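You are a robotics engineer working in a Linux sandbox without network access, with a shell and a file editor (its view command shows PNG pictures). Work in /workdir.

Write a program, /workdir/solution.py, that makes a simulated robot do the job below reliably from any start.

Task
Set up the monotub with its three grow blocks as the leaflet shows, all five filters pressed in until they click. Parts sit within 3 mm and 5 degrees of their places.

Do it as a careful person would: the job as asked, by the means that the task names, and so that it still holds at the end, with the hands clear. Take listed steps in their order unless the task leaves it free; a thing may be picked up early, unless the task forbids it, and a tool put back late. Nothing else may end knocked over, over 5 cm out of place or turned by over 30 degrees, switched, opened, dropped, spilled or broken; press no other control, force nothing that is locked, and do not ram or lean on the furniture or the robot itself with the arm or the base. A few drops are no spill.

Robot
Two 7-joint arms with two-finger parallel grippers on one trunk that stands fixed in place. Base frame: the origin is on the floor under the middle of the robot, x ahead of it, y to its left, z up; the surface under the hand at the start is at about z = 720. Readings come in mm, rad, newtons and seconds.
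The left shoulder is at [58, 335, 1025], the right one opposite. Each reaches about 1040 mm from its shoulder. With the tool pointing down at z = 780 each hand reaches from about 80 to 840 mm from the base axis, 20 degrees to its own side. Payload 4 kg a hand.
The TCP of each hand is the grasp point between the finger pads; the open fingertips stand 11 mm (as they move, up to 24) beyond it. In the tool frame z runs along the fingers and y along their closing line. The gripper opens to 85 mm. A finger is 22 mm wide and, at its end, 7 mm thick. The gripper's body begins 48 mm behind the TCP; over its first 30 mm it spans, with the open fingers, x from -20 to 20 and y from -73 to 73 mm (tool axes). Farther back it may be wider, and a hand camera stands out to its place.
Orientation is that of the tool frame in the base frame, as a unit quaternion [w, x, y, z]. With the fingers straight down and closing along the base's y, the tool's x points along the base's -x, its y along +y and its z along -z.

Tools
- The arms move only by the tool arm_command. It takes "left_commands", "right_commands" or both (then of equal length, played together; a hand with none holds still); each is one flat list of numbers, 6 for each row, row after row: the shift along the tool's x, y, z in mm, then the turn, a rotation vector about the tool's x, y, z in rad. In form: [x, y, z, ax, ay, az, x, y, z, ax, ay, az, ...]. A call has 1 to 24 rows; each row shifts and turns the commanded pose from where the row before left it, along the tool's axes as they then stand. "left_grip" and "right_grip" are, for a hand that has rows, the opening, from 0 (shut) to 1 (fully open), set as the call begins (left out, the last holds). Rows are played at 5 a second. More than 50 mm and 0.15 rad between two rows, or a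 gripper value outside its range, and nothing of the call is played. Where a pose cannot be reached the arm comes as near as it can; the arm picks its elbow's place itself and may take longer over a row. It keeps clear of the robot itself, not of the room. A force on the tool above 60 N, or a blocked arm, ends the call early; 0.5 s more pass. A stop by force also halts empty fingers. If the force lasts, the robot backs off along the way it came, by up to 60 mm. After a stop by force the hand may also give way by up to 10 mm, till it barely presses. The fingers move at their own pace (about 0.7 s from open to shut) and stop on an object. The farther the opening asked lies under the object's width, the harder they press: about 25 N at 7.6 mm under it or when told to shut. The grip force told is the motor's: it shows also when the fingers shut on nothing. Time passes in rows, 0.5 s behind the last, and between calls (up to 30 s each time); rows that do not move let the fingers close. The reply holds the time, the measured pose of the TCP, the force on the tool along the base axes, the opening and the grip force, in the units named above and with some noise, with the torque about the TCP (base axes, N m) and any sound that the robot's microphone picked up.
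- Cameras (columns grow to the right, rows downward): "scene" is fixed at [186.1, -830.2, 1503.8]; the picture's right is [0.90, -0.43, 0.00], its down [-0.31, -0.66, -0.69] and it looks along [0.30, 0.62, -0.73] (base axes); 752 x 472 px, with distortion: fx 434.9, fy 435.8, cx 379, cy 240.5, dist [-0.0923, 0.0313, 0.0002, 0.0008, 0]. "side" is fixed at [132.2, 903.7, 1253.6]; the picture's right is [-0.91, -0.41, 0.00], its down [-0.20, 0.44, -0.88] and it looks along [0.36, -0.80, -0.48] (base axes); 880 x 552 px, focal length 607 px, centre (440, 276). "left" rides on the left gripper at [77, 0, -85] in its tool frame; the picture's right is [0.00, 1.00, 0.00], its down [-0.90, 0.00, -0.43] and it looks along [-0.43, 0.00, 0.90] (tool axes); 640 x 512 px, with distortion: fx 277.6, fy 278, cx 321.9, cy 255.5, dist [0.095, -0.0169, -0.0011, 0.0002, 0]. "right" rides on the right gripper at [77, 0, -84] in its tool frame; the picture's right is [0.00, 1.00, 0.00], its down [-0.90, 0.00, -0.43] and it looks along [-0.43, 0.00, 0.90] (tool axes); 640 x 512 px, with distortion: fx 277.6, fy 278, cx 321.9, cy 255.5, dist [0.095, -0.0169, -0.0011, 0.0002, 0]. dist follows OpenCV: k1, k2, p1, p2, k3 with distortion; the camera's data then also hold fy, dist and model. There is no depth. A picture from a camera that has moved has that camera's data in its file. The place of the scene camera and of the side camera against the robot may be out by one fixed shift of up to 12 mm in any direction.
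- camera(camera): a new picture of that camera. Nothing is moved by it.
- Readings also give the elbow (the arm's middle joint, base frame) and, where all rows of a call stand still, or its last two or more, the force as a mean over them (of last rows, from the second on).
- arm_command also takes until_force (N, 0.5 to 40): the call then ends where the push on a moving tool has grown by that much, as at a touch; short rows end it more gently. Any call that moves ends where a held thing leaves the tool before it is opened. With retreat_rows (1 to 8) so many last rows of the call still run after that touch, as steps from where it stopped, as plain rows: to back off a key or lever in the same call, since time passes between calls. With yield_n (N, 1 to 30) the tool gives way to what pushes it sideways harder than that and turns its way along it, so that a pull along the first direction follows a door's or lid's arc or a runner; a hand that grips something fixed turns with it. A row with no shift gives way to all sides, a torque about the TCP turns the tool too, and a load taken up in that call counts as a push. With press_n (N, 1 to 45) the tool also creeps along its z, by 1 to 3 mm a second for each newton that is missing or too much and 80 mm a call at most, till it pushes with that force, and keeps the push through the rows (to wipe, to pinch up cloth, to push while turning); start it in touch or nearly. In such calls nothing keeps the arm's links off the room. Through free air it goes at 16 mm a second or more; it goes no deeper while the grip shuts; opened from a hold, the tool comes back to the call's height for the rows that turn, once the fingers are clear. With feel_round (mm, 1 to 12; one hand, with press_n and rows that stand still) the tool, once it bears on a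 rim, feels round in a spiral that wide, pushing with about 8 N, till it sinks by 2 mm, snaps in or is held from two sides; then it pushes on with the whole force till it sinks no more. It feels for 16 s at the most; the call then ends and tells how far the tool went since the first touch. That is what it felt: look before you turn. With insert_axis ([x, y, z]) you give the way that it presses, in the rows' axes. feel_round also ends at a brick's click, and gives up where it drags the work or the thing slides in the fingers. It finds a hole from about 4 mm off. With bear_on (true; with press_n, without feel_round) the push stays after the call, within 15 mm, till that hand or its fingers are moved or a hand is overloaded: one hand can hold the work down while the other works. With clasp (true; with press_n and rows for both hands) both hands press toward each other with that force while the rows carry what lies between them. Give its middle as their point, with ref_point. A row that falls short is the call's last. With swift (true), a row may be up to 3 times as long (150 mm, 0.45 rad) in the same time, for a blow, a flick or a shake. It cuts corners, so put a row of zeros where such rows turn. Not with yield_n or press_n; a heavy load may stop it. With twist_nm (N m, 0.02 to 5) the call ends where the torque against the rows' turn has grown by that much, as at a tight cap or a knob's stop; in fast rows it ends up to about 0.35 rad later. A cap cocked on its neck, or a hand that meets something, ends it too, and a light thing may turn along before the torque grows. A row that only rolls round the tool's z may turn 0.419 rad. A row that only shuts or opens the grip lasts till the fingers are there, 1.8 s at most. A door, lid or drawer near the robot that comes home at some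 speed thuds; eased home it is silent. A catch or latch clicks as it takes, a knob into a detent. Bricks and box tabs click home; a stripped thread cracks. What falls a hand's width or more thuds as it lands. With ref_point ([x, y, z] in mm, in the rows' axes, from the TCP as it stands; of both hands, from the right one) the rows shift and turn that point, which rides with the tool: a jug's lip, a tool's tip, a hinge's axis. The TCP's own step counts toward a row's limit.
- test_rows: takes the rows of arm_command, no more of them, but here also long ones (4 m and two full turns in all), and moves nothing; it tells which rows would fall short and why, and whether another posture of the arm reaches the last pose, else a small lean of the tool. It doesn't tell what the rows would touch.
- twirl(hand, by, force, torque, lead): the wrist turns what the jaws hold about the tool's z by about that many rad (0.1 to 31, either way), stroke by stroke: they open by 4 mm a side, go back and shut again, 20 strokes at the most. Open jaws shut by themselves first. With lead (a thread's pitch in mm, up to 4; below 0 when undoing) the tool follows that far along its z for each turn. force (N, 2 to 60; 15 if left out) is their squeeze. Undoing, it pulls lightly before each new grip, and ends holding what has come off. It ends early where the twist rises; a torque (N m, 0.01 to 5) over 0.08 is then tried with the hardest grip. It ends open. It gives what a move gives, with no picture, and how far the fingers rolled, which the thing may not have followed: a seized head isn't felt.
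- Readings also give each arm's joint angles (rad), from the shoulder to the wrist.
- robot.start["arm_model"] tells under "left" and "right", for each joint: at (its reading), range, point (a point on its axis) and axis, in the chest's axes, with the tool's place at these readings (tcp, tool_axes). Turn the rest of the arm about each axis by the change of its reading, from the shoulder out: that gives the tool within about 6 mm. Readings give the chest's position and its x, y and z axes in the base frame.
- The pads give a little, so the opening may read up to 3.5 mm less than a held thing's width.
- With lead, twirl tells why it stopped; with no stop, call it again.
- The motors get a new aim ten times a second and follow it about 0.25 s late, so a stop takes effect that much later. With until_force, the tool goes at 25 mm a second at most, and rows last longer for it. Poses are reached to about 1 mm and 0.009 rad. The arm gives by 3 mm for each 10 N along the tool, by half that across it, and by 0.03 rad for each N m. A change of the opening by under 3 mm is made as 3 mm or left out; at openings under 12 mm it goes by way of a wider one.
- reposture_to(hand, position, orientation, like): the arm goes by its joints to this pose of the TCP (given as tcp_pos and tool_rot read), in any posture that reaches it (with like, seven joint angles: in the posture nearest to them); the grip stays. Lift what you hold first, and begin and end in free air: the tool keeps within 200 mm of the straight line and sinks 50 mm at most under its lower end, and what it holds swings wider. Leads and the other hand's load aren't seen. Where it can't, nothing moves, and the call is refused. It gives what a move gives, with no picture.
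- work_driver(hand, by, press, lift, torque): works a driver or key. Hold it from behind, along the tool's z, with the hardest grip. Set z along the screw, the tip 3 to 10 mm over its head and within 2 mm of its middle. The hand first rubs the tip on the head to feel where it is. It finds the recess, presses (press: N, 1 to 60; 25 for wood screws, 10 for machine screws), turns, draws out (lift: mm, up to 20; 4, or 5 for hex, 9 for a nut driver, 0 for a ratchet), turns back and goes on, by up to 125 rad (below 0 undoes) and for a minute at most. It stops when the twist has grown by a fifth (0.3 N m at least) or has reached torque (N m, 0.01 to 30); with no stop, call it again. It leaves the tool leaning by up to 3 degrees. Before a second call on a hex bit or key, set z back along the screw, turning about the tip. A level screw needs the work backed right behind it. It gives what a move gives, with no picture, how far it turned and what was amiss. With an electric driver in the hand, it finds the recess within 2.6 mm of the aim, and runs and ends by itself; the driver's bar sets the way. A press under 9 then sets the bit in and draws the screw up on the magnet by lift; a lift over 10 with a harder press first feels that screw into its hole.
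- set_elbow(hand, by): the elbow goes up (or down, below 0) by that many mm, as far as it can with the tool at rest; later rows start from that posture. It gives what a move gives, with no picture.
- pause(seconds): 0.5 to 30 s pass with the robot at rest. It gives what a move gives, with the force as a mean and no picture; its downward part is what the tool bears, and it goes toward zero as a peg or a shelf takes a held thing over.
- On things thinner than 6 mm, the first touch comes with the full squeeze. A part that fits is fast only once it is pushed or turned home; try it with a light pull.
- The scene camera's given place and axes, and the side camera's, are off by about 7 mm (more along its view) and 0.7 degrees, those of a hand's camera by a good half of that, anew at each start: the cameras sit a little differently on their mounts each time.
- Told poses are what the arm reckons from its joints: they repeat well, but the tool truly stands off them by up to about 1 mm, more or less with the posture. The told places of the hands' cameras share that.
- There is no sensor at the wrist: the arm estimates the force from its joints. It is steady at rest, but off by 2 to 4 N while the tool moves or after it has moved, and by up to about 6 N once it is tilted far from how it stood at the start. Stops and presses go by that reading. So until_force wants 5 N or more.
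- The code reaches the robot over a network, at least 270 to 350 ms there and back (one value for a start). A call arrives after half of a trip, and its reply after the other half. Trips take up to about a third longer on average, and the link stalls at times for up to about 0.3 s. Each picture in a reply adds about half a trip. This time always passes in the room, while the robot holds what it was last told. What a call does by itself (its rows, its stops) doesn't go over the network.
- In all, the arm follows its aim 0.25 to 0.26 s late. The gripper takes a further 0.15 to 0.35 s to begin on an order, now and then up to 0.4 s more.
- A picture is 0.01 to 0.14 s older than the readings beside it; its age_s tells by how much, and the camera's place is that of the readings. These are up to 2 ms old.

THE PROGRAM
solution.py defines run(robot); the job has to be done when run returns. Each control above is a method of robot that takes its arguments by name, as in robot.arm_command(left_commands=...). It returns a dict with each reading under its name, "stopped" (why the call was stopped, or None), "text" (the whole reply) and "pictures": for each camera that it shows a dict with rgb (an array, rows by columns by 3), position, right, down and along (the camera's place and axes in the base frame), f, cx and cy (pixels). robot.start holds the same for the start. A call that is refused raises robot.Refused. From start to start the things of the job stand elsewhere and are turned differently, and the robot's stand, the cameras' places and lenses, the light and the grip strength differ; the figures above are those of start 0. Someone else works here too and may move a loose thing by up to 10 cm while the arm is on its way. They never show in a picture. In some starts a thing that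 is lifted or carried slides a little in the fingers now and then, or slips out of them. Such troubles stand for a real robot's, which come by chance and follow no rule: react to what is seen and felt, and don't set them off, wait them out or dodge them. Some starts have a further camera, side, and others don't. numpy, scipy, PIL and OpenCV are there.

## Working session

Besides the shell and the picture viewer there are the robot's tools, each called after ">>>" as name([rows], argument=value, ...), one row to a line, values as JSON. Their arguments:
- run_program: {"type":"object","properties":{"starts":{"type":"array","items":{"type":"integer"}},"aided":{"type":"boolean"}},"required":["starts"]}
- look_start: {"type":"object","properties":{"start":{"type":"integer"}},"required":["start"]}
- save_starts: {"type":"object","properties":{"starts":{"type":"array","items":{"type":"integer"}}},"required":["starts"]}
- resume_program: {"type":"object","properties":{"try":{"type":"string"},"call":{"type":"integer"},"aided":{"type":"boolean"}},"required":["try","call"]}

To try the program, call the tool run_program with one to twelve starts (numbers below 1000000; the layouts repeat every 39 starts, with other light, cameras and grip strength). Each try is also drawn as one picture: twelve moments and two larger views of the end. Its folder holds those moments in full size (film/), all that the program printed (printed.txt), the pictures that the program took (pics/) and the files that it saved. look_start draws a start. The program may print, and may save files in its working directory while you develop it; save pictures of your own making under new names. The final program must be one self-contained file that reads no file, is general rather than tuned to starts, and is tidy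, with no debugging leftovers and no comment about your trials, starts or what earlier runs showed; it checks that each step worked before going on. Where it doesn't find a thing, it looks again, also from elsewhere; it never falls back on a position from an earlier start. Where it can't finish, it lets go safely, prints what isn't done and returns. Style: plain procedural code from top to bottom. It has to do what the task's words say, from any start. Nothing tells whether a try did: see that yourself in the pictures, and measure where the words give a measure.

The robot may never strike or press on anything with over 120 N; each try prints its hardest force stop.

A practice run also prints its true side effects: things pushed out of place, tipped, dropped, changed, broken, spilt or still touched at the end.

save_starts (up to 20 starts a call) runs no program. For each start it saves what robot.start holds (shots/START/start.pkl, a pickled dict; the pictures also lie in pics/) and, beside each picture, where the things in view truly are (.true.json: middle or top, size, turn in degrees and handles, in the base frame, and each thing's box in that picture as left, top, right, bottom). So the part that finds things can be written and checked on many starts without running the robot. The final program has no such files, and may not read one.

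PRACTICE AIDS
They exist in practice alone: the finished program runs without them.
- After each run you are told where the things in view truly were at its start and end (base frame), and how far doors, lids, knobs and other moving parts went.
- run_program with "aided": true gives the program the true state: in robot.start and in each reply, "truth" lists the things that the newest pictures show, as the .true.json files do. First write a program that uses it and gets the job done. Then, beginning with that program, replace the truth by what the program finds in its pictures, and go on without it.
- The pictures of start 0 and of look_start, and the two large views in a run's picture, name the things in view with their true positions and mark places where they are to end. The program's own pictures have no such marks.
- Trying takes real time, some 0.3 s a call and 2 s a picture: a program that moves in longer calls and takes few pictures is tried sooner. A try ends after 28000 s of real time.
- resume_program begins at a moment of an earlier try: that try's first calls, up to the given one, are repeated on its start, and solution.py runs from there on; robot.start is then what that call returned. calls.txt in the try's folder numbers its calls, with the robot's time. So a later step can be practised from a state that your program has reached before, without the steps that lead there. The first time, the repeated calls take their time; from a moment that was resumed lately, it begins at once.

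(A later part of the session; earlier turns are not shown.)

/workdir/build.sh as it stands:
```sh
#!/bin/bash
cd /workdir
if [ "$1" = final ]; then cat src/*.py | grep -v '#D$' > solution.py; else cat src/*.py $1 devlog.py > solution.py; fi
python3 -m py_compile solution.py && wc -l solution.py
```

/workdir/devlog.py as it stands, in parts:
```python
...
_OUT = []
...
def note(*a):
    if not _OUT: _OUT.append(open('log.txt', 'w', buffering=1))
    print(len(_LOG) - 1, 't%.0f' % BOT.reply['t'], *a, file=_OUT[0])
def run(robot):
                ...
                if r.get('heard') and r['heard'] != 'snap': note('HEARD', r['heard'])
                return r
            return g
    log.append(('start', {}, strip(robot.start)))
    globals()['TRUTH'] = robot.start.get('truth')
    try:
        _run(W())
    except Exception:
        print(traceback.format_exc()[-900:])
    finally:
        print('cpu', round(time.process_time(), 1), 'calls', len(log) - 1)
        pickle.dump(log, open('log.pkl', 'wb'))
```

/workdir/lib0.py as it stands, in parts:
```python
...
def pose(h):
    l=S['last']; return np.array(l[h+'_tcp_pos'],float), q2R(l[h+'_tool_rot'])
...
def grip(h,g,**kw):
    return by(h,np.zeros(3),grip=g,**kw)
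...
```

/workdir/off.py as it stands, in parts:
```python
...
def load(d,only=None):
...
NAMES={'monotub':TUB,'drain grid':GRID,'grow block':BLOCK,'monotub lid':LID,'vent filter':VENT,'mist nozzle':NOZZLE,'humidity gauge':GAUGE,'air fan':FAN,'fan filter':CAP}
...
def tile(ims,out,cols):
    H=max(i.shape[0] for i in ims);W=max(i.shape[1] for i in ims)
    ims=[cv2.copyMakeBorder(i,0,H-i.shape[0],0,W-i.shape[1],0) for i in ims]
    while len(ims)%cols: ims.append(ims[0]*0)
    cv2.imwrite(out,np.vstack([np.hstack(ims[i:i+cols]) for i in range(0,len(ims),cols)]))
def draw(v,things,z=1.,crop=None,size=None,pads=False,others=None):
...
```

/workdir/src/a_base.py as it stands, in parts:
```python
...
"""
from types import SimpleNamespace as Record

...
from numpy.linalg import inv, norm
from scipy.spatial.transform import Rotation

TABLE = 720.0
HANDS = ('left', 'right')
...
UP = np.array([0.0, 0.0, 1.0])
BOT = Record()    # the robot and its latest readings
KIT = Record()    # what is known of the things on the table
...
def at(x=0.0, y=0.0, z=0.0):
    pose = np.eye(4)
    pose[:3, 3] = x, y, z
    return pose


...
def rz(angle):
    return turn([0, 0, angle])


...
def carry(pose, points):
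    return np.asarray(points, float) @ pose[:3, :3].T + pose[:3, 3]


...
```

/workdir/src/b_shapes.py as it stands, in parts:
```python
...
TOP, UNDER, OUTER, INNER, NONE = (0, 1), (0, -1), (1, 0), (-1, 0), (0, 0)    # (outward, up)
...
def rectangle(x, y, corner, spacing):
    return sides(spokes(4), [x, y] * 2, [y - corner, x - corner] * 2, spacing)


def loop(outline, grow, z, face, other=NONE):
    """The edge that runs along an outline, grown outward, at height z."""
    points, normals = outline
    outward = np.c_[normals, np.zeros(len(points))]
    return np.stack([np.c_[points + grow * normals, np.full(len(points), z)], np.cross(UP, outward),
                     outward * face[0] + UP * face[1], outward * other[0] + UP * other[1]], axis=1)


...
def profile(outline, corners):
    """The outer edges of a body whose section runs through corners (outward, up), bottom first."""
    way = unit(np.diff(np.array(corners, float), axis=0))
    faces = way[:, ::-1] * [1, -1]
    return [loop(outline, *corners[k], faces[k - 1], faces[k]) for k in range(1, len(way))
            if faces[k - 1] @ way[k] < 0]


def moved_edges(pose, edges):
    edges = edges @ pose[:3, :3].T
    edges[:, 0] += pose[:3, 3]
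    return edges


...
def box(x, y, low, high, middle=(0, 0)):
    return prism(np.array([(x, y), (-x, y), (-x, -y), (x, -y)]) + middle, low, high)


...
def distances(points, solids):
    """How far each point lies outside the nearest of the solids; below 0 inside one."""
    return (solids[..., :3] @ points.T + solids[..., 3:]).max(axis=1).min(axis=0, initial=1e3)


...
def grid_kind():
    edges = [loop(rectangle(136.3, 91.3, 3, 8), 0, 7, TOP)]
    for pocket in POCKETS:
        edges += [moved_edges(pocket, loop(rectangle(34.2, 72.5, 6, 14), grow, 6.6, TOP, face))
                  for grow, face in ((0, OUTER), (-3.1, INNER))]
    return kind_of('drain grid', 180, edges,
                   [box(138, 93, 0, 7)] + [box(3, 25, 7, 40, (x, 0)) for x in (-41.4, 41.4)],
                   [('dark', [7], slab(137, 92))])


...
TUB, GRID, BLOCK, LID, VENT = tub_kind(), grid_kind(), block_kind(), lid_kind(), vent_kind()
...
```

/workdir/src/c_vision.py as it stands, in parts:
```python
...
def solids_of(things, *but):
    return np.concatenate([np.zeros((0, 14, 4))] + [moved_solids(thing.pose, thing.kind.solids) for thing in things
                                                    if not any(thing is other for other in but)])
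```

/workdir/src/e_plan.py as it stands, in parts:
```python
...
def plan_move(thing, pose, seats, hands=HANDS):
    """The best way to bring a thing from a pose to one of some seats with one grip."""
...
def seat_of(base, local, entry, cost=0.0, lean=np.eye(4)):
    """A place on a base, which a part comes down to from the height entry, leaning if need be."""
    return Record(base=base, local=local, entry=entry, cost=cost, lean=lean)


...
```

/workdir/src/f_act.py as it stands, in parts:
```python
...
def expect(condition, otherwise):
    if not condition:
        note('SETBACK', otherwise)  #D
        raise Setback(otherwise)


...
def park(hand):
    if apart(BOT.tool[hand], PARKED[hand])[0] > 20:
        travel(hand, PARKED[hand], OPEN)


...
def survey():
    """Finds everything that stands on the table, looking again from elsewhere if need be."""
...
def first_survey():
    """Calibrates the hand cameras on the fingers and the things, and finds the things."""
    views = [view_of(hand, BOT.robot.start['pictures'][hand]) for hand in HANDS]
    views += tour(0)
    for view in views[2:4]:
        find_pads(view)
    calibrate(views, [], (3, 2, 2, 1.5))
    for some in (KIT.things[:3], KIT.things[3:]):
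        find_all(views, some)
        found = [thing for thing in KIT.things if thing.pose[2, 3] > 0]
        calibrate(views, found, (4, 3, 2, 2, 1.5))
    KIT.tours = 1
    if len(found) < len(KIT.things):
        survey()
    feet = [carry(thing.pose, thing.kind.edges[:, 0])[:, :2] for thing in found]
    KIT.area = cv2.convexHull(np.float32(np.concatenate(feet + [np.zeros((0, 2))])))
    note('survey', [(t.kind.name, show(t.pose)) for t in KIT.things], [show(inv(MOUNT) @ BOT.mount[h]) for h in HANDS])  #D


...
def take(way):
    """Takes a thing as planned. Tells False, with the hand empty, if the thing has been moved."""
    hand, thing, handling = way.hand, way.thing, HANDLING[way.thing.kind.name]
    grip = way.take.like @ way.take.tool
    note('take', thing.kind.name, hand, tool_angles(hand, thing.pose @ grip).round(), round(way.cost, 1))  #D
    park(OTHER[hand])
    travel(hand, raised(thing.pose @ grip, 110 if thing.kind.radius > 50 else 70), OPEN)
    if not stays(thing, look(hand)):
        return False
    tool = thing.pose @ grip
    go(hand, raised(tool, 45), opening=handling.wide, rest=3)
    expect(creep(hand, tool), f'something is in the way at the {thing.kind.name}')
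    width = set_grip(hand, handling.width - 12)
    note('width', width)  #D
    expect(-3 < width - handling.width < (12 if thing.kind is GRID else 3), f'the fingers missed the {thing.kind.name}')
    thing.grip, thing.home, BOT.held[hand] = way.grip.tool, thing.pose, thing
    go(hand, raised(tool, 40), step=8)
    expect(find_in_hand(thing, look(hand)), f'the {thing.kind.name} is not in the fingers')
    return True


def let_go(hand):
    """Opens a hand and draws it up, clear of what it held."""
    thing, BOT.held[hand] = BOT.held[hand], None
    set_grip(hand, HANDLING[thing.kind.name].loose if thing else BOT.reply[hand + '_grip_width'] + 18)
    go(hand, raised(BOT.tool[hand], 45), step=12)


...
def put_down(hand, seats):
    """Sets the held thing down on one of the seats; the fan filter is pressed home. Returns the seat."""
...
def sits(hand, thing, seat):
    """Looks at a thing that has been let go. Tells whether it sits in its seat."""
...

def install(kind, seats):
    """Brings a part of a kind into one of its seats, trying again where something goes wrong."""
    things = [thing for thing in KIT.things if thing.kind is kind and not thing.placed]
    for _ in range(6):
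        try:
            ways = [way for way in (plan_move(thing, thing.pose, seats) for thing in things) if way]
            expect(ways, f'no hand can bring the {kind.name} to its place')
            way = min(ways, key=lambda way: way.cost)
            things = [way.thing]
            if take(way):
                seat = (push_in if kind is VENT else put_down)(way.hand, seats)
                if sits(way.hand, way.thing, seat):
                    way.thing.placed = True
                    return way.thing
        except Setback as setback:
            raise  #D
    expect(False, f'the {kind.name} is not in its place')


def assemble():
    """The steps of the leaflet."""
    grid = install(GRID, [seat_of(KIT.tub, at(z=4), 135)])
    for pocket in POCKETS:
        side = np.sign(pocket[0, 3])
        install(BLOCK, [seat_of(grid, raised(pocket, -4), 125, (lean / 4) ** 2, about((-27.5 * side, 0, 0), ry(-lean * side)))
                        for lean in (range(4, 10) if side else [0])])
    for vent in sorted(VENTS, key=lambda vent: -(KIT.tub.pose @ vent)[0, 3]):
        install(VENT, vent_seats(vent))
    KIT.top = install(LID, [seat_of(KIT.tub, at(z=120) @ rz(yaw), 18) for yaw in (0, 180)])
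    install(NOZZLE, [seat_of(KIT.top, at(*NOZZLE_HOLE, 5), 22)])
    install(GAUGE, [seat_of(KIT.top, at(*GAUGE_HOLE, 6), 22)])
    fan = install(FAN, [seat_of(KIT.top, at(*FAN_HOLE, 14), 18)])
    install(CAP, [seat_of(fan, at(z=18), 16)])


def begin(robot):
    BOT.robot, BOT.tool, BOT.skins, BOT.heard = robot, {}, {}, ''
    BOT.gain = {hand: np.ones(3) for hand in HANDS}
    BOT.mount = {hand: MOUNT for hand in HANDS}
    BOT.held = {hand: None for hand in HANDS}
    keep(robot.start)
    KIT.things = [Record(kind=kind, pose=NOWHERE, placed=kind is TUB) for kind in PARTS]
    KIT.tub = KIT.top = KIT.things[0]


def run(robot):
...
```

View /workdir/runs/011_start0/film.png

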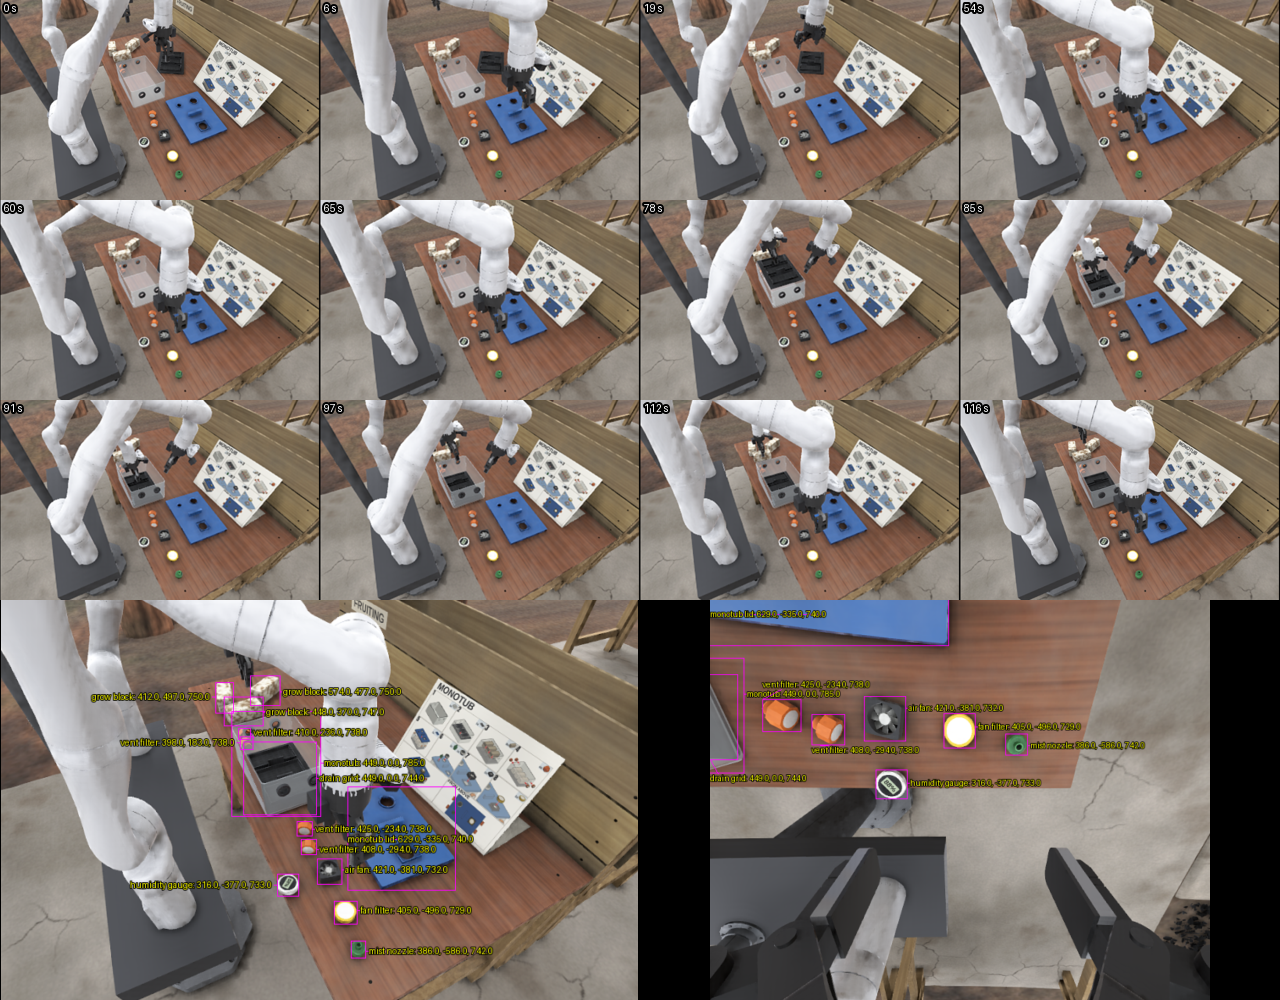

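```bash
cd /workdir; cat >> off.py <<'E'
KINDS={k.name:k for k in NAMES.values()}
def state(log,n):
    th,m=log[n][2]['state']; BOT.mount=dict(m)
    KIT.things=[Record(kind=KINDS[k],pose=p.copy(),placed=pl) for k,p,pl in th]; KIT.tub=KIT.top=KIT.things[0]
    if KIT.things[1].placed: KIT.top=KIT.things[1]
    return KIT.things
def overlay(d,calls,out='tmp/a.png',cols=2,z=1.2):
    views,log=load(d,set(calls)); ims=[]
    for v in views:
        th=state(log,min(v.call+1,len(log)-1)); ims.append(draw(v,[t for t in th if t.pose[2,3]>0],z))
    tile(ims,out,cols)
E
python3 -c "
from off import *
overlay('runs/011_start0',[14,21,23,35])"
```

```text
(no output)
```

View /workdir/tmp/a.png

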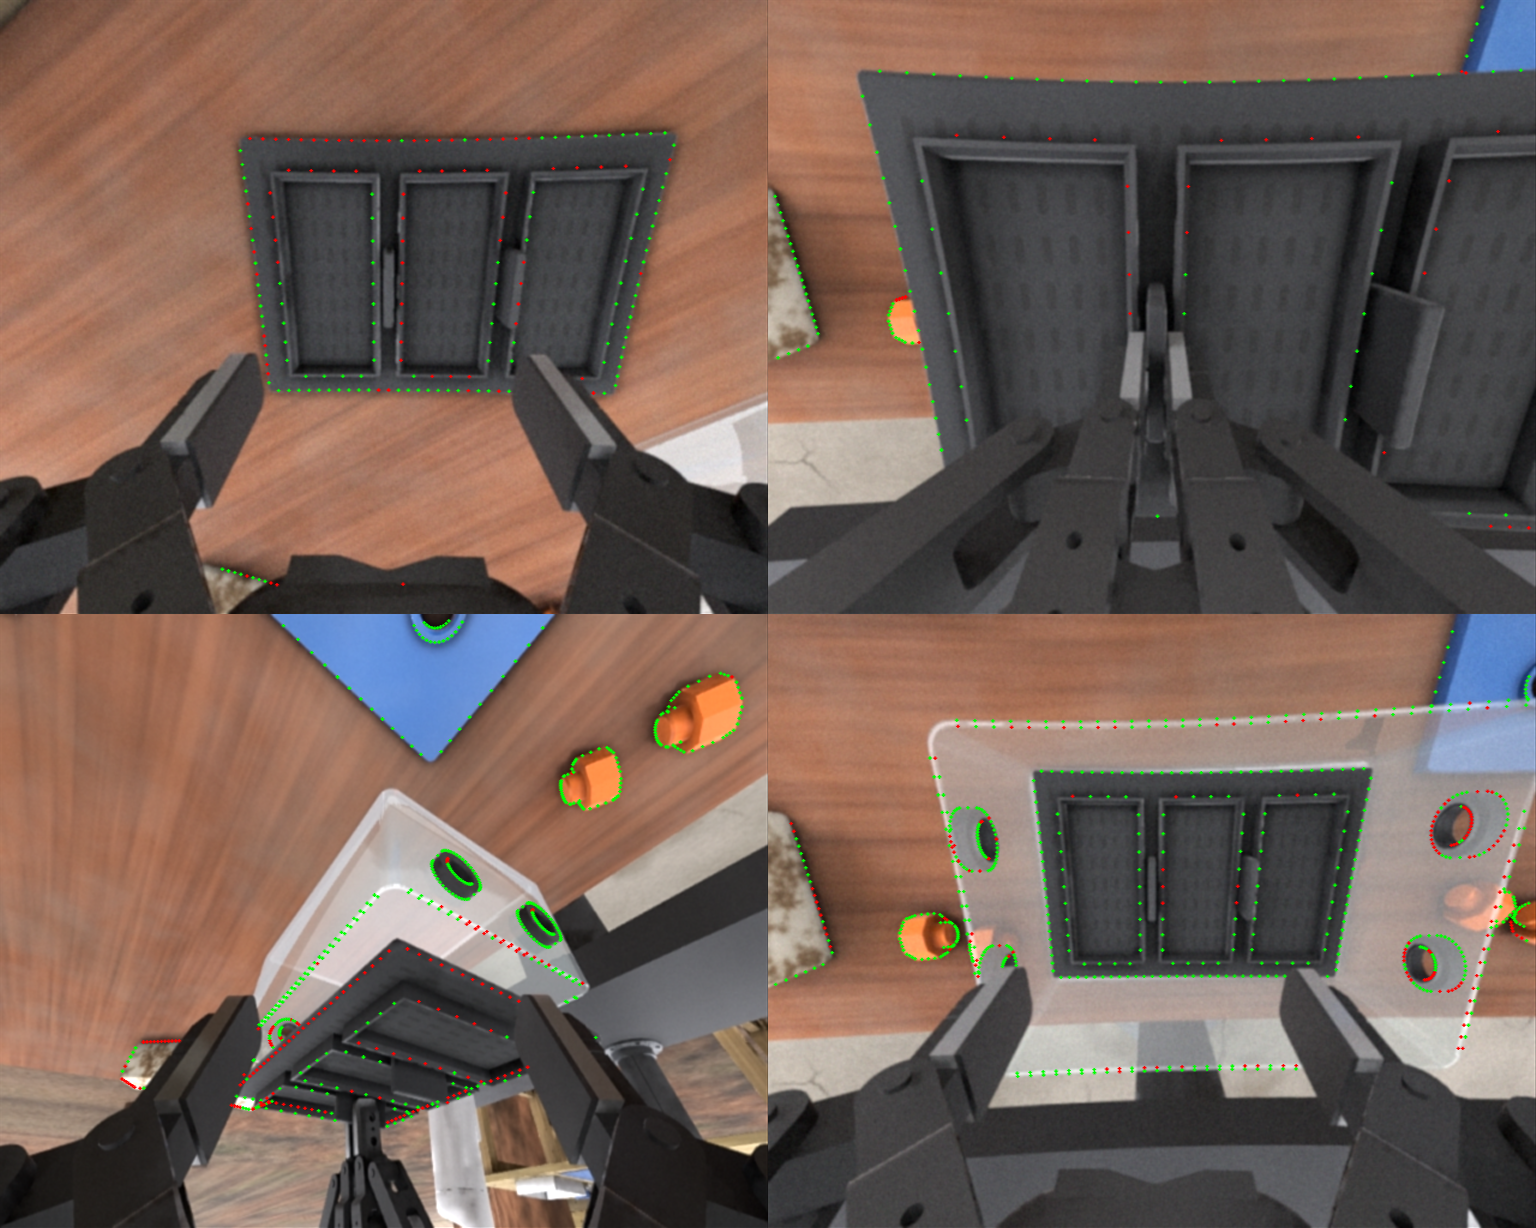

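```bash
cd /workdir; python3 - <<'E'
p='src/b_shapes.py'; s=open(p).read()
s=s.replace("""    edges = [loop(rectangle(136.3, 91.3, 3, 8), 0, 7, TOP)]
""","""    edges = profile(rectangle(138, 93, 4, 8), [(-9, 0), (-1, 0), (0, 1), (0, 7), (-1, 8), (-9, 8)])
""")
s=s.replace("""moved_edges(pocket, loop(rectangle(34.2, 72.5, 6, 14), grow, 6.6, TOP, face))""","""moved_edges(pocket, loop(rectangle(34.2, 72.5, 6, 10), grow, 5.5, TOP, face))""")
s=s.replace("[box(138, 93, 0, 7)]","[box(137, 92, 0, 8)]")
open(p,'w').write(s)
p='src/e_plan.py'; s=open(p).read()
s=s.rstrip('\n')+'''


def free_seats(thing):
    """Seats for a thing on the bare table among the other things, those handy for both arms first."""
    solids, seats = solids_of(KIT.things, thing), []
    reach = thing.kind.edges[:, 0] * (1, 1, 0)
    body = np.concatenate([reach[::3] * share + 2 * UP for share in (1, 0.7, 0.4)])
    for x, y, yaw in np.mgrid[340:781:40, -600:601:40, 0:max(thing.kind.period, 1):30].reshape(3, -1).T:
        far = np.hypot(x - 58, abs(y) + 335)
        seats.append(seat_of(KIT.table, at(x, y) @ rz(yaw), 15, far / 50))
    for seat in sorted(seats, key=lambda seat: seat.cost):
        points = carry(KIT.table.pose @ seat.local, body)
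        if distances(points, KIT.area).max() < 0 and distances(points, solids).min() > 20:
            yield seat


def plan_relay(thing, seats):
    """A way to a free seat from which the thing can be brought on, or None."""
    ways = []
    for seat in islice(free_seats(thing), 150):
        way = plan_move(thing, thing.pose, [seat])
        onward = way and plan_move(thing, KIT.table.pose @ seat.local, seats)
        if onward:
            way.cost += onward.cost
            ways.append(way)
        if len(ways) == 5:
            break
    return min(ways, key=lambda way: way.cost, default=None)


'''
open(p,'w').write(s)
p='src/a_base.py'; s=open(p).read()
s=s.replace("from types import","from itertools import islice\nfrom types import")
open(p,'w').write(s)
p='src/f_act.py'; s=open(p).read()
s=s.replace("""    feet = [carry(thing.pose, thing.kind.edges[:, 0])[:, :2] for thing in found]
    KIT.area = cv2.convexHull(np.float32(np.concatenate(feet + [np.zeros((0, 2))])))
""","""    feet = np.concatenate([carry(thing.pose, thing.kind.edges[:, 0])[:, :2] for thing in found])
    KIT.area = np.insert(ConvexHull(feet).equations, 2, 0, axis=1)[None]
""")
a=s.index("def install"); b=s.index("def assemble")
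s=s[:a]+'''def recover():
    """Frees the hands, setting down what they hold, and looks over the table again."""
    for hand in HANDS:
        if not BOT.held[hand]:
            let_go(hand)
            park(hand)
    for hand in HANDS:
        if BOT.held[hand]:
            put_down(hand, list(islice(free_seats(BOT.held[hand]), 400)))
    survey()


def install(kind, seats):
    """Brings a part of a kind into one of its seats, trying again where something goes wrong."""
    things = [thing for thing in KIT.things if thing.kind is kind and not thing.placed]
    for _ in range(6):
        try:
            ways = [way for way in (plan_move(thing, thing.pose, seats) for thing in things) if way]
            way = min(ways, key=lambda way: way.cost, default=None) or plan_relay(things[0], seats)
            expect(way, f'no hand can bring the {kind.name} to its place')
            things = [way.thing]
            if not take(way):
                continue
            if way.put.seat.base is KIT.table:
                put_down(way.hand, [way.put.seat])
                continue
            seat = (push_in if kind is VENT else put_down)(way.hand, seats)
            if sits(way.hand, way.thing, seat):
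                way.thing.placed = True
                return way.thing
        except Setback as setback:
            print(f'Looking again, as {setback}.')
            recover()
    expect(False, f'the {kind.name} is not in its place')


'''+s[b:]
s=s.replace("""    KIT.tub = KIT.top = KIT.things[0]
""","""    KIT.tub = KIT.top = KIT.things[0]
    KIT.table = Record(pose=at(z=TABLE), placed=False)
""")
s=s.replace("""    thing.grip, thing.home, BOT.held[hand] = way.grip.tool, thing.pose, thing
""","""    thing.grip, BOT.held[hand] = way.grip.tool, thing
""")
open(p,'w').write(s)
p='src/a_base.py'; s=open(p).read()
s=s.replace("from scipy.spatial.transform","from scipy.spatial import ConvexHull\nfrom scipy.spatial.transform")
open(p,'w').write(s)
p='devlog.py'; s=open(p).read()
s=s.replace("*a, file=_OUT[0])","*[str(x).replace('np.float64', '') for x in a], file=_OUT[0])")
s=s.replace("print('cpu'","import os; os.system('cp log.txt log2.txt') if 0 else 0; print('cpu'") if 0 else s
s=s.replace("print(traceback.format_exc()[-900:])","print(traceback.format_exc()[-200:]); note(traceback.format_exc())")
open(p,'w').write(s)
E
./build.sh
```

```text
1360 solution.py
```

>>> run_program(starts=[0,1,5], aided=true)

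```text
start 0: the program ran to its end; ended at 312 s after 155 calls; force stops 0; side effects: none; picture: runs/012_start0/film.png
truly, at the start (base frame, mm): monotub middle [450.0, 0.0, 785.0], turned -90.0 degrees; drain grid middle [756.0, 162.0, 740.0], turned 58.0 degrees; grow block middle [412.0, 497.0, 750.0], turned 166.0 degrees; grow block middle [574.0, 477.0, 750.0], turned -55.0 degrees; grow block middle [448.0, 364.0, 750.0], turned -91.0 degrees; monotub lid middle [629.0, -335.0, 740.0], turned -94.0 degrees; humidity gauge middle [316.0, -377.0, 733.0], turned -142.0 degrees; mist nozzle middle [386.0, -586.0, 742.0], turned -163.0 degrees; air fan middle [421.0, -381.0, 732.0], turned 77.0 degrees; vent filter middle [410.0, 236.0, 738.0], turned -24.0 degrees; vent filter middle [398.0, 183.0, 738.0], turned -22.0 degrees; vent filter middle [408.0, -294.0, 738.0], turned -58.0 degrees; vent filter middle [425.0, -234.0, 738.0], turned -60.0 degrees; fan filter middle [405.0, -496.0, 729.0], turned 117.0 degrees
truly, at the end (base frame, mm): monotub middle [454.0, 0.0, 785.0], turned -90.0 degrees; drain grid middle [456.0, -2.0, 744.0], turned 90.0 degrees; grow block middle [412.0, 497.0, 750.0], turned 166.0 degrees; grow block middle [574.0, 477.0, 750.0], turned -55.0 degrees; grow block middle [448.0, 364.0, 750.0], turned -91.0 degrees; monotub lid middle [629.0, -335.0, 740.0], turned -94.0 degrees; humidity gauge middle [316.0, -377.0, 733.0], turned -142.0 degrees; mist nozzle middle [386.0, -586.0, 742.0], turned -163.0 degrees; air fan middle [421.0, -381.0, 732.0], turned 77.0 degrees; vent filter middle [410.0, 236.0, 738.0], turned -24.0 degrees; vent filter middle [398.0, 183.0, 738.0], turned -22.0 degrees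; vent filter middle [408.0, -294.0, 738.0], turned -58.0 degrees; vent filter middle [425.0, -234.0, 738.0], turned -60.0 degrees; fan filter middle [405.0, -496.0, 729.0], turned 117.0 degrees; leaflet middle [888.0, -300.0, 853.0], turned -86.0 degrees
 in its place')
    ~~~~~~^^^^^^^^^^^^^^^^^^^^^^^^^^^^^^^^^^^^^^^^^^^^^^^
  File "solution.py", line 950, in expect
    raise Setback(otherwise)
<run_path>.Setback: the drain grid is not in its place

cpu 43.4 calls 155

start 1: the program ran to its end; ended at 442 s after 213 calls; force stops 0; side effects: none; picture: runs/012_start1/film.png
truly, at the start (base frame, mm): monotub middle [450.0, -100.0, 785.0], turned -90.0 degrees; drain grid middle [779.0, 31.0, 740.0], turned -84.0 degrees; grow block middle [401.0, 495.0, 750.0], turned -104.0 degrees; grow block middle [673.0, 344.0, 750.0], turned -93.0 degrees; grow block middle [651.0, 470.0, 750.0], turned -119.0 degrees; monotub lid middle [626.0, -465.0, 740.0], turned -88.0 degrees; humidity gauge middle [661.0, -181.0, 733.0], turned 91.0 degrees; mist nozzle middle [374.0, -613.0, 742.0], turned -33.0 degrees; air fan middle [447.0, -712.0, 732.0], turned -120.0 degrees; vent filter middle [402.0, 123.0, 738.0], turned -42.0 degrees; vent filter middle [521.0, 90.0, 738.0], turned -12.0 degrees; vent filter middle [368.0, -366.0, 738.0], turned -20.0 degrees; vent filter middle [480.0, -326.0, 738.0], turned -37.0 degrees; fan filter middle [437.0, -481.0, 729.0], turned -168.0 degrees; leaflet middle [880.0, -408.0, 853.0], turned -88.0 degrees
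truly, at the end (base frame, mm): monotub middle [451.0, -99.0, 785.0], turned -90.0 degrees; drain grid middle [453.0, -99.0, 744.0], turned -89.0 degrees; grow block middle [401.0, 495.0, 750.0], turned -104.0 degrees; grow block middle [451.0, -19.0, 762.0], turned -89.0 degrees; grow block middle [454.0, -178.0, 762.0], turned -89.0 degrees; monotub lid middle [626.0, -465.0, 740.0], turned -88.0 degrees; humidity gauge middle [661.0, -181.0, 733.0], turned 91.0 degrees; mist nozzle middle [374.0, -613.0, 742.0], turned -33.0 degrees; air fan middle [447.0, -712.0, 732.0], turned -120.0 degrees; vent filter middle [402.0, 123.0, 738.0], turned -42.0 degrees; vent filter middle [521.0, 90.0, 738.0], turned -12.0 degrees; vent filter middle [368.0, -366.0, 738.0], turned -20.0 degrees; vent filter middle [480.0, -326.0, 738.0], turned -37.0 degrees; fan filter middle [437.0, -481.0, 729.0], turned -168.0 degrees
Looking again, as no hand can bring the grow block to its place.
ll
           ~~~~~~~~~~~~^^
Refused: 1.2141176470588235 is not a number from 0 to 1

cpu 55.1 calls 213

start 5: the program ran to its end; ended at 307 s after 130 calls; force stops 0; side effects: none; picture: runs/012_start5/film.png
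truly, at the start (base frame, mm): monotub middle [546.0, -52.0, 785.0], turned 163.0 degrees; drain grid middle [614.0, 277.0, 740.0], turned -11.0 degrees; grow block middle [433.0, 553.0, 750.0], turned -91.0 degrees; grow block middle [343.0, 400.0, 750.0], turned -167.0 degrees; grow block middle [355.0, 250.0, 750.0], turned -65.0 degrees; monotub lid middle [583.0, -450.0, 740.0], turned -90.0 degrees; humidity gauge middle [442.0, -662.0, 733.0], turned -155.0 degrees; mist nozzle middle [310.0, -544.0, 742.0], turned -63.0 degrees; air fan middle [384.0, -556.0, 732.0], turned -70.0 degrees; vent filter middle [294.0, 137.0, 738.0], turned -21.0 degrees; vent filter middle [328.0, 24.0, 738.0], turned -13.0 degrees; vent filter middle [346.0, -387.0, 738.0], turned -34.0 degrees; vent filter middle [474.0, -261.0, 738.0], turned -45.0 degrees; fan filter middle [312.0, -465.0, 729.0], turned -6.0 degrees; leaflet middle [826.0, -448.0, 853.0], turned -87.0 degrees
truly, at the end (base frame, mm): monotub middle [546.0, -52.0, 785.0], turned 163.0 degrees; drain grid middle [544.0, -50.0, 744.0], turned 163.0 degrees; grow block middle [468.0, -27.0, 762.0], turned 163.0 degrees; grow block middle [343.0, 400.0, 750.0], turned -167.0 degrees; grow block middle [355.0, 250.0, 750.0], turned -65.0 degrees; monotub lid middle [583.0, -450.0, 740.0], turned -90.0 degrees; humidity gauge middle [442.0, -662.0, 733.0], turned -155.0 degrees; mist nozzle middle [310.0, -544.0, 742.0], turned -63.0 degrees; air fan middle [384.0, -556.0, 732.0], turned -70.0 degrees; vent filter middle [294.0, 137.0, 738.0], turned -21.0 degrees; vent filter middle [328.0, 24.0, 738.0], turned -13.0 degrees; vent filter middle [346.0, -387.0, 738.0], turned -34.0 degrees; vent filter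 middle [474.0, -261.0, 738.0], turned -45.0 degrees; fan filter middle [312.0, -465.0, 729.0], turned -6.0 degrees
Looking again, as no hand can bring the grow block to its place.
ll
           ~~~~~~~~~~~~^^
Refused: 1.2152941176470589 is not a number from 0 to 1

cpu 51.3 calls 130
```

```bash
cd /workdir; grep -v -e search -e survey runs/012_start0/log.txt | cut -c1-150 | head -42; echo; grep -v -e search -e survey runs/012_start5/log.txt | cut -c1-150 | head -70
```

```text
11 t19 take drain grid left [148.   9.   0.] 0.5
14 t58 locate drain grid (-1.0 0.4 0.0 | -0.0 0.0 -0.1) 0.61 201
17 t65 width 5.9
19 t68 in hand drain grid (0.1 1.4 3.2 | 1.2 -0.4 -0.1) 0.63 105
21 t72 in hand drain grid (0.2 -0.0 -0.5 | 0.1 -0.2 0.0) 0.74 105
23 t76 watched (-0.5 3.5 0.0 | -0.0 -0.0 -0.9) 0.46 167
23 t76 locate tub (0.1 0.5 -0.0 | 0.0 0.0 -0.1) 0.81 258
23 t76 put drain grid [181.  10.   1.] 0.0
28 t87 in hand drain grid (0.2 -0.3 -0.5 | -0.3 -0.2 0.1) 0.7 104
31 t92 lowered (-0.5 -0.1 -0.4 | 0.1 -0.0 -0.2) [0.5, 0.4, 0.4]
35 t97 locate tub (0.2 1.2 -0.0 | 0.0 -0.0 0.5) 0.62 393
35 t97 SITS drain grid (-1.3 2.2 -2.8 | 0.3 0.7 0.3) 0.82 214
35 t97 take drain grid left [181.   9.  -1.] 0.4
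38 t103 locate drain grid (0.8 0.3 0.0 | -0.0 -0.0 -0.0) 0.77 201
41 t110 width 5.9
43 t112 in hand drain grid (-0.2 -0.6 0.4 | 0.0 -0.4 0.0) 0.77 101
45 t115 in hand drain grid (0.4 -0.6 1.3 | -0.4 -1.7 0.1) 0.63 99
47 t119 watched (-1.2 0.6 0.0 | -0.0 0.0 0.5) 0.44 172
47 t119 locate tub (0.1 0.5 -0.0 | 0.0 0.0 -0.1) 0.82 251
47 t119 put drain grid [180.  11.  -0.] 0.0
52 t129 in hand drain grid (-1.3 -0.4 5.2 | -0.3 0.1 0.1) 0.55 104
55 t134 lowered (-0.4 -0.0 0.9 | 0.4 -0.0 -0.2) [1.0, 0.4, 3.7]
59 t141 locate tub (0.0 -0.4 -0.0 | 0.0 -0.0 0.1) 0.63 400
59 t141 SITS drain grid (0.2 1.0 -2.9 | 0.2 -0.1 -0.6) 0.75 213
59 t141 take drain grid left [180.   9.   0.] 0.4
62 t146 locate drain grid (0.1 -0.4 0.0 | -0.0 0.0 0.0) 0.72 201
65 t154 width 5.9
67 t156 in hand drain grid (-0.1 0.9 -0.8 | 0.3 -0.8 0.0) 0.65 100
69 t158 in hand drain grid (0.0 0.2 -0.0 | 0.1 -0.1 -0.0) 0.68 100
71 t162 watched (4.0 1.7 0.0 | 0.0 -0.0 -0.0) 0.49 172
71 t162 locate tub (-0.3 0.4 -0.0 | 0.0 0.0 -0.1) 0.83 255
71 t162 put drain grid [180.  10.   0.] 0.0
76 t172 in hand drain grid (0.2 0.3 -0.1 | 0.4 -0.1 -0.1) 0.67 102
79 t178 lowered (0.5 0.6 -0.3 | 0.3 -0.1 -0.2) [-2.6, -0.1, 1.3]
83 t183 locate tub (0.2 -0.1 -0.0 | 0.0 -0.0 -0.0) 0.6 393
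83 t183 SITS drain grid (2.4 2.5 -3.0 | 0.1 0.6 -0.3) 0.83 214
83 t183 take drain grid left [180.   9.  -1.] 0.4
86 t189 locate drain grid (0.6 -0.0 0.0 | -0.0 -0.0 0.1) 0.79 201
89 t196 width 5.9
91 t198 in hand drain grid (0.0 -0.5 0.5 | 0.1 -0.5 -0.0) 0.77 101
93 t201 in hand drain grid (-0.1 -0.4 0.1 | -0.2 0.0 0.0) 0.78 101
95 t204 watched (1.6 2.4 -0.0 | 0.0 0.0 0.2) 0.43 171

11 t20 take drain grid left [259.   9.   0.] 0.7
14 t59 locate drain grid (-0.2 0.9 -0.0 | 0.0 -0.0 0.2) 0.6 201
17 t67 width 6.0
19 t69 in hand drain grid (-1.6 -1.0 -0.3 | -0.3 -0.1 -0.0) 0.75 117
22 t77 in hand drain grid (0.2 -0.3 -0.1 | -0.2 -0.1 -0.0) 0.79 118
24 t81 watched (3.0 -0.8 0.0 | 0.0 -0.0 0.4) 0.64 110
24 t81 locate tub (-0.8 -1.5 0.0 | 0.0 0.0 0.4) 0.88 173
24 t81 put drain grid [73.  9. -1.] 0.4
29 t92 in hand drain grid (0.1 -0.2 -0.1 | -0.3 -0.0 -0.0) 0.75 118
32 t97 lowered (0.4 0.9 0.2 | 0.0 -0.1 -0.2) [1.0, -0.7, 2.8]
36 t103 locate tub (0.6 1.3 0.0 | 0.0 -0.0 -0.4) 0.76 417
36 t103 SITS drain grid (1.1 -3.2 -1.8 | -0.1 0.1 -0.1) 0.76 215
36 t103 take drain grid right [-107.    9.   -0.] 0.4
39 t114 locate drain grid (0.5 -1.0 -0.0 | 0.0 0.0 -0.1) 0.88 207
42 t122 width 6.0
44 t124 in hand drain grid (-0.5 0.9 -1.0 | 0.3 0.0 -0.2) 0.75 106
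46 t126 in hand drain grid (0.0 0.0 -0.1 | 0.0 -0.1 0.0) 0.74 106
48 t132 watched (0.1 1.0 0.0 | 0.0 0.0 0.2) 0.62 157
48 t132 locate tub (-1.2 0.0 -0.0 | -0.0 -0.0 -0.1) 0.76 264
48 t132 put drain grid [-107.    9.    0.] 0.0
53 t143 in hand drain grid (0.0 0.2 -0.0 | 0.3 0.1 0.0) 0.77 106
56 t148 lowered (0.8 -0.5 0.0 | 0.2 -0.0 0.2) [1.5, 0.4, -0.6]
60 t154 locate tub (0.9 -0.5 -0.0 | 0.0 0.0 -0.2) 0.78 396
60 t154 SITS drain grid (-1.4 2.7 -1.2 | 0.3 0.2 -0.0) 0.77 214
60 t154 take drain grid right [-107.    9.   -0.] 0.4
63 t162 locate drain grid (0.4 -0.0 -0.0 | -0.0 0.0 -0.0) 0.84 207
66 t169 width 6.0
68 t171 in hand drain grid (0.3 0.9 -0.5 | 0.3 -0.5 -0.1) 0.78 105
70 t174 in hand drain grid (-0.1 0.0 0.1 | 0.0 -0.0 0.0) 0.72 106
72 t180 watched (-0.4 0.9 0.0 | 0.0 0.0 0.4) 0.59 156
72 t180 locate tub (-0.8 0.7 0.0 | -0.0 -0.0 0.0) 0.81 247
72 t180 put drain grid [-107.    9.    0.] 0.0
77 t190 in hand drain grid (0.0 0.3 -0.2 | 0.5 0.1 0.0) 0.77 106
80 t196 lowered (-0.5 0.2 0.4 | 0.1 -0.3 -0.1) [-0.3, 1.0, -1.9]
84 t202 locate tub (0.6 -0.8 0.0 | 0.0 -0.0 -0.0) 0.78 394
84 t202 SITS drain grid (-1.5 1.6 -1.2 | 0.2 0.2 -0.6) 0.75 214
84 t202 take drain grid right [-107.    9.   -0.] 0.4
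87 t209 locate drain grid (0.5 -0.0 -0.0 | 0.0 0.0 0.0) 0.81 207
90 t217 width 6.0
92 t219 in hand drain grid (1.0 0.7 -0.4 | 0.3 -0.6 -0.1) 0.75 106
94 t222 in hand drain grid (-0.5 0.1 -0.5 | -0.1 0.3 0.0) 0.72 105
96 t227 watched (0.7 0.3 0.0 | 0.0 0.0 0.2) 0.61 158
96 t227 locate tub (-1.2 0.7 -0.0 | 0.0 -0.0 -0.1) 0.74 263
96 t227 put drain grid [-107.    9.    0.] 0.0
101 t238 in hand drain grid (-1.0 0.4 7.0 | 0.7 -0.4 0.0) 0.77 113
104 t244 lowered (-0.3 0.3 0.0 | 0.3 -0.1 -0.0) [0.2, 0.8, 0.7]
108 t250 locate tub (1.5 -0.5 0.0 | 0.0 -0.0 0.2) 0.75 402
108 t250 SITS drain grid (-1.0 1.2 -0.8 | 0.4 0.6 -0.5) 0.85 214
108 t250 take grow block left [178.   5.   0.] 3.4
111 t261 locate grow block (-0.5 0.2 0.0 | -0.0 0.0 0.1) 0.94 66
114 t268 width 55.2
116 t270 in hand grow block (-1.9 -0.0 1.0 | 0.1 0.2 -0.2) 0.82 66
118 t276 in hand grow block (0.3 -0.0 0.0 | -0.0 -0.2 0.0) 0.82 66
118 t276 locate tub (-0.2 0.7 0.0 | 0.0 -0.0 0.1) 0.82 171
118 t276 put grow block [73.  5.  7.] 2.9
122 t285 in hand grow block (-0.1 0.0 -0.0 | -0.1 0.1 0.0) 0.82 66
125 t291 lowered (0.2 -0.0 0.3 | -0.2 0.4 -0.4) [0.5, 0.4, 0.3]
129 t296 locate tub (0.4 -0.0 0.0 | 0.0 -0.0 -0.1) 0.78 340
129 t296 SITS grow block (1.6 -1.0 1.1 | -1.0 0.2 -0.0) 0.94 66
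129 t296 SETBACK no hand can bring the grow block to its place
130 t296 Traceback (most recent call last):
  File "solution.py", line 1264, in install
    expect(way, f'no hand can bring the {kind.name} to its place')
    ~~~~~~^^^^^^^^^^^^^^^^^^^^^^^^^^^^^^^^^^^^^^^^^^^^^^^^^^^^^^^^
  File "solution.py", line 950, in expect
    raise Setback(otherwise)
<run_path>.Setback: no hand can bring the grow block to its place

During handling of the above exception, another exception occurred:
```

```bash
cd /workdir; python3 - <<'E'
from off import *
views,log=load('runs/012_start0',{14,23,28,35}); ims=[]
crop={14:(190,100,340,250),23:(190,330,460,460),28:(40,30,440,300),35:(200,110,360,230)}
for v in views:
    x0,y0,x1,y1=crop[v.call]; im=cv2.imread(v.file)[y0:y1,x0:x1].astype(np.float32)
    im=np.clip((im/255)**0.8*255*1.9-40,0,255).astype(np.uint8); z=760/(x1-x0)
    ims.append(cv2.resize(im,None,fx=z,fy=z,interpolation=cv2.INTER_CUBIC)[:600])
tile(ims,'tmp/a.png',2)
E
```

```text
(no output)
```

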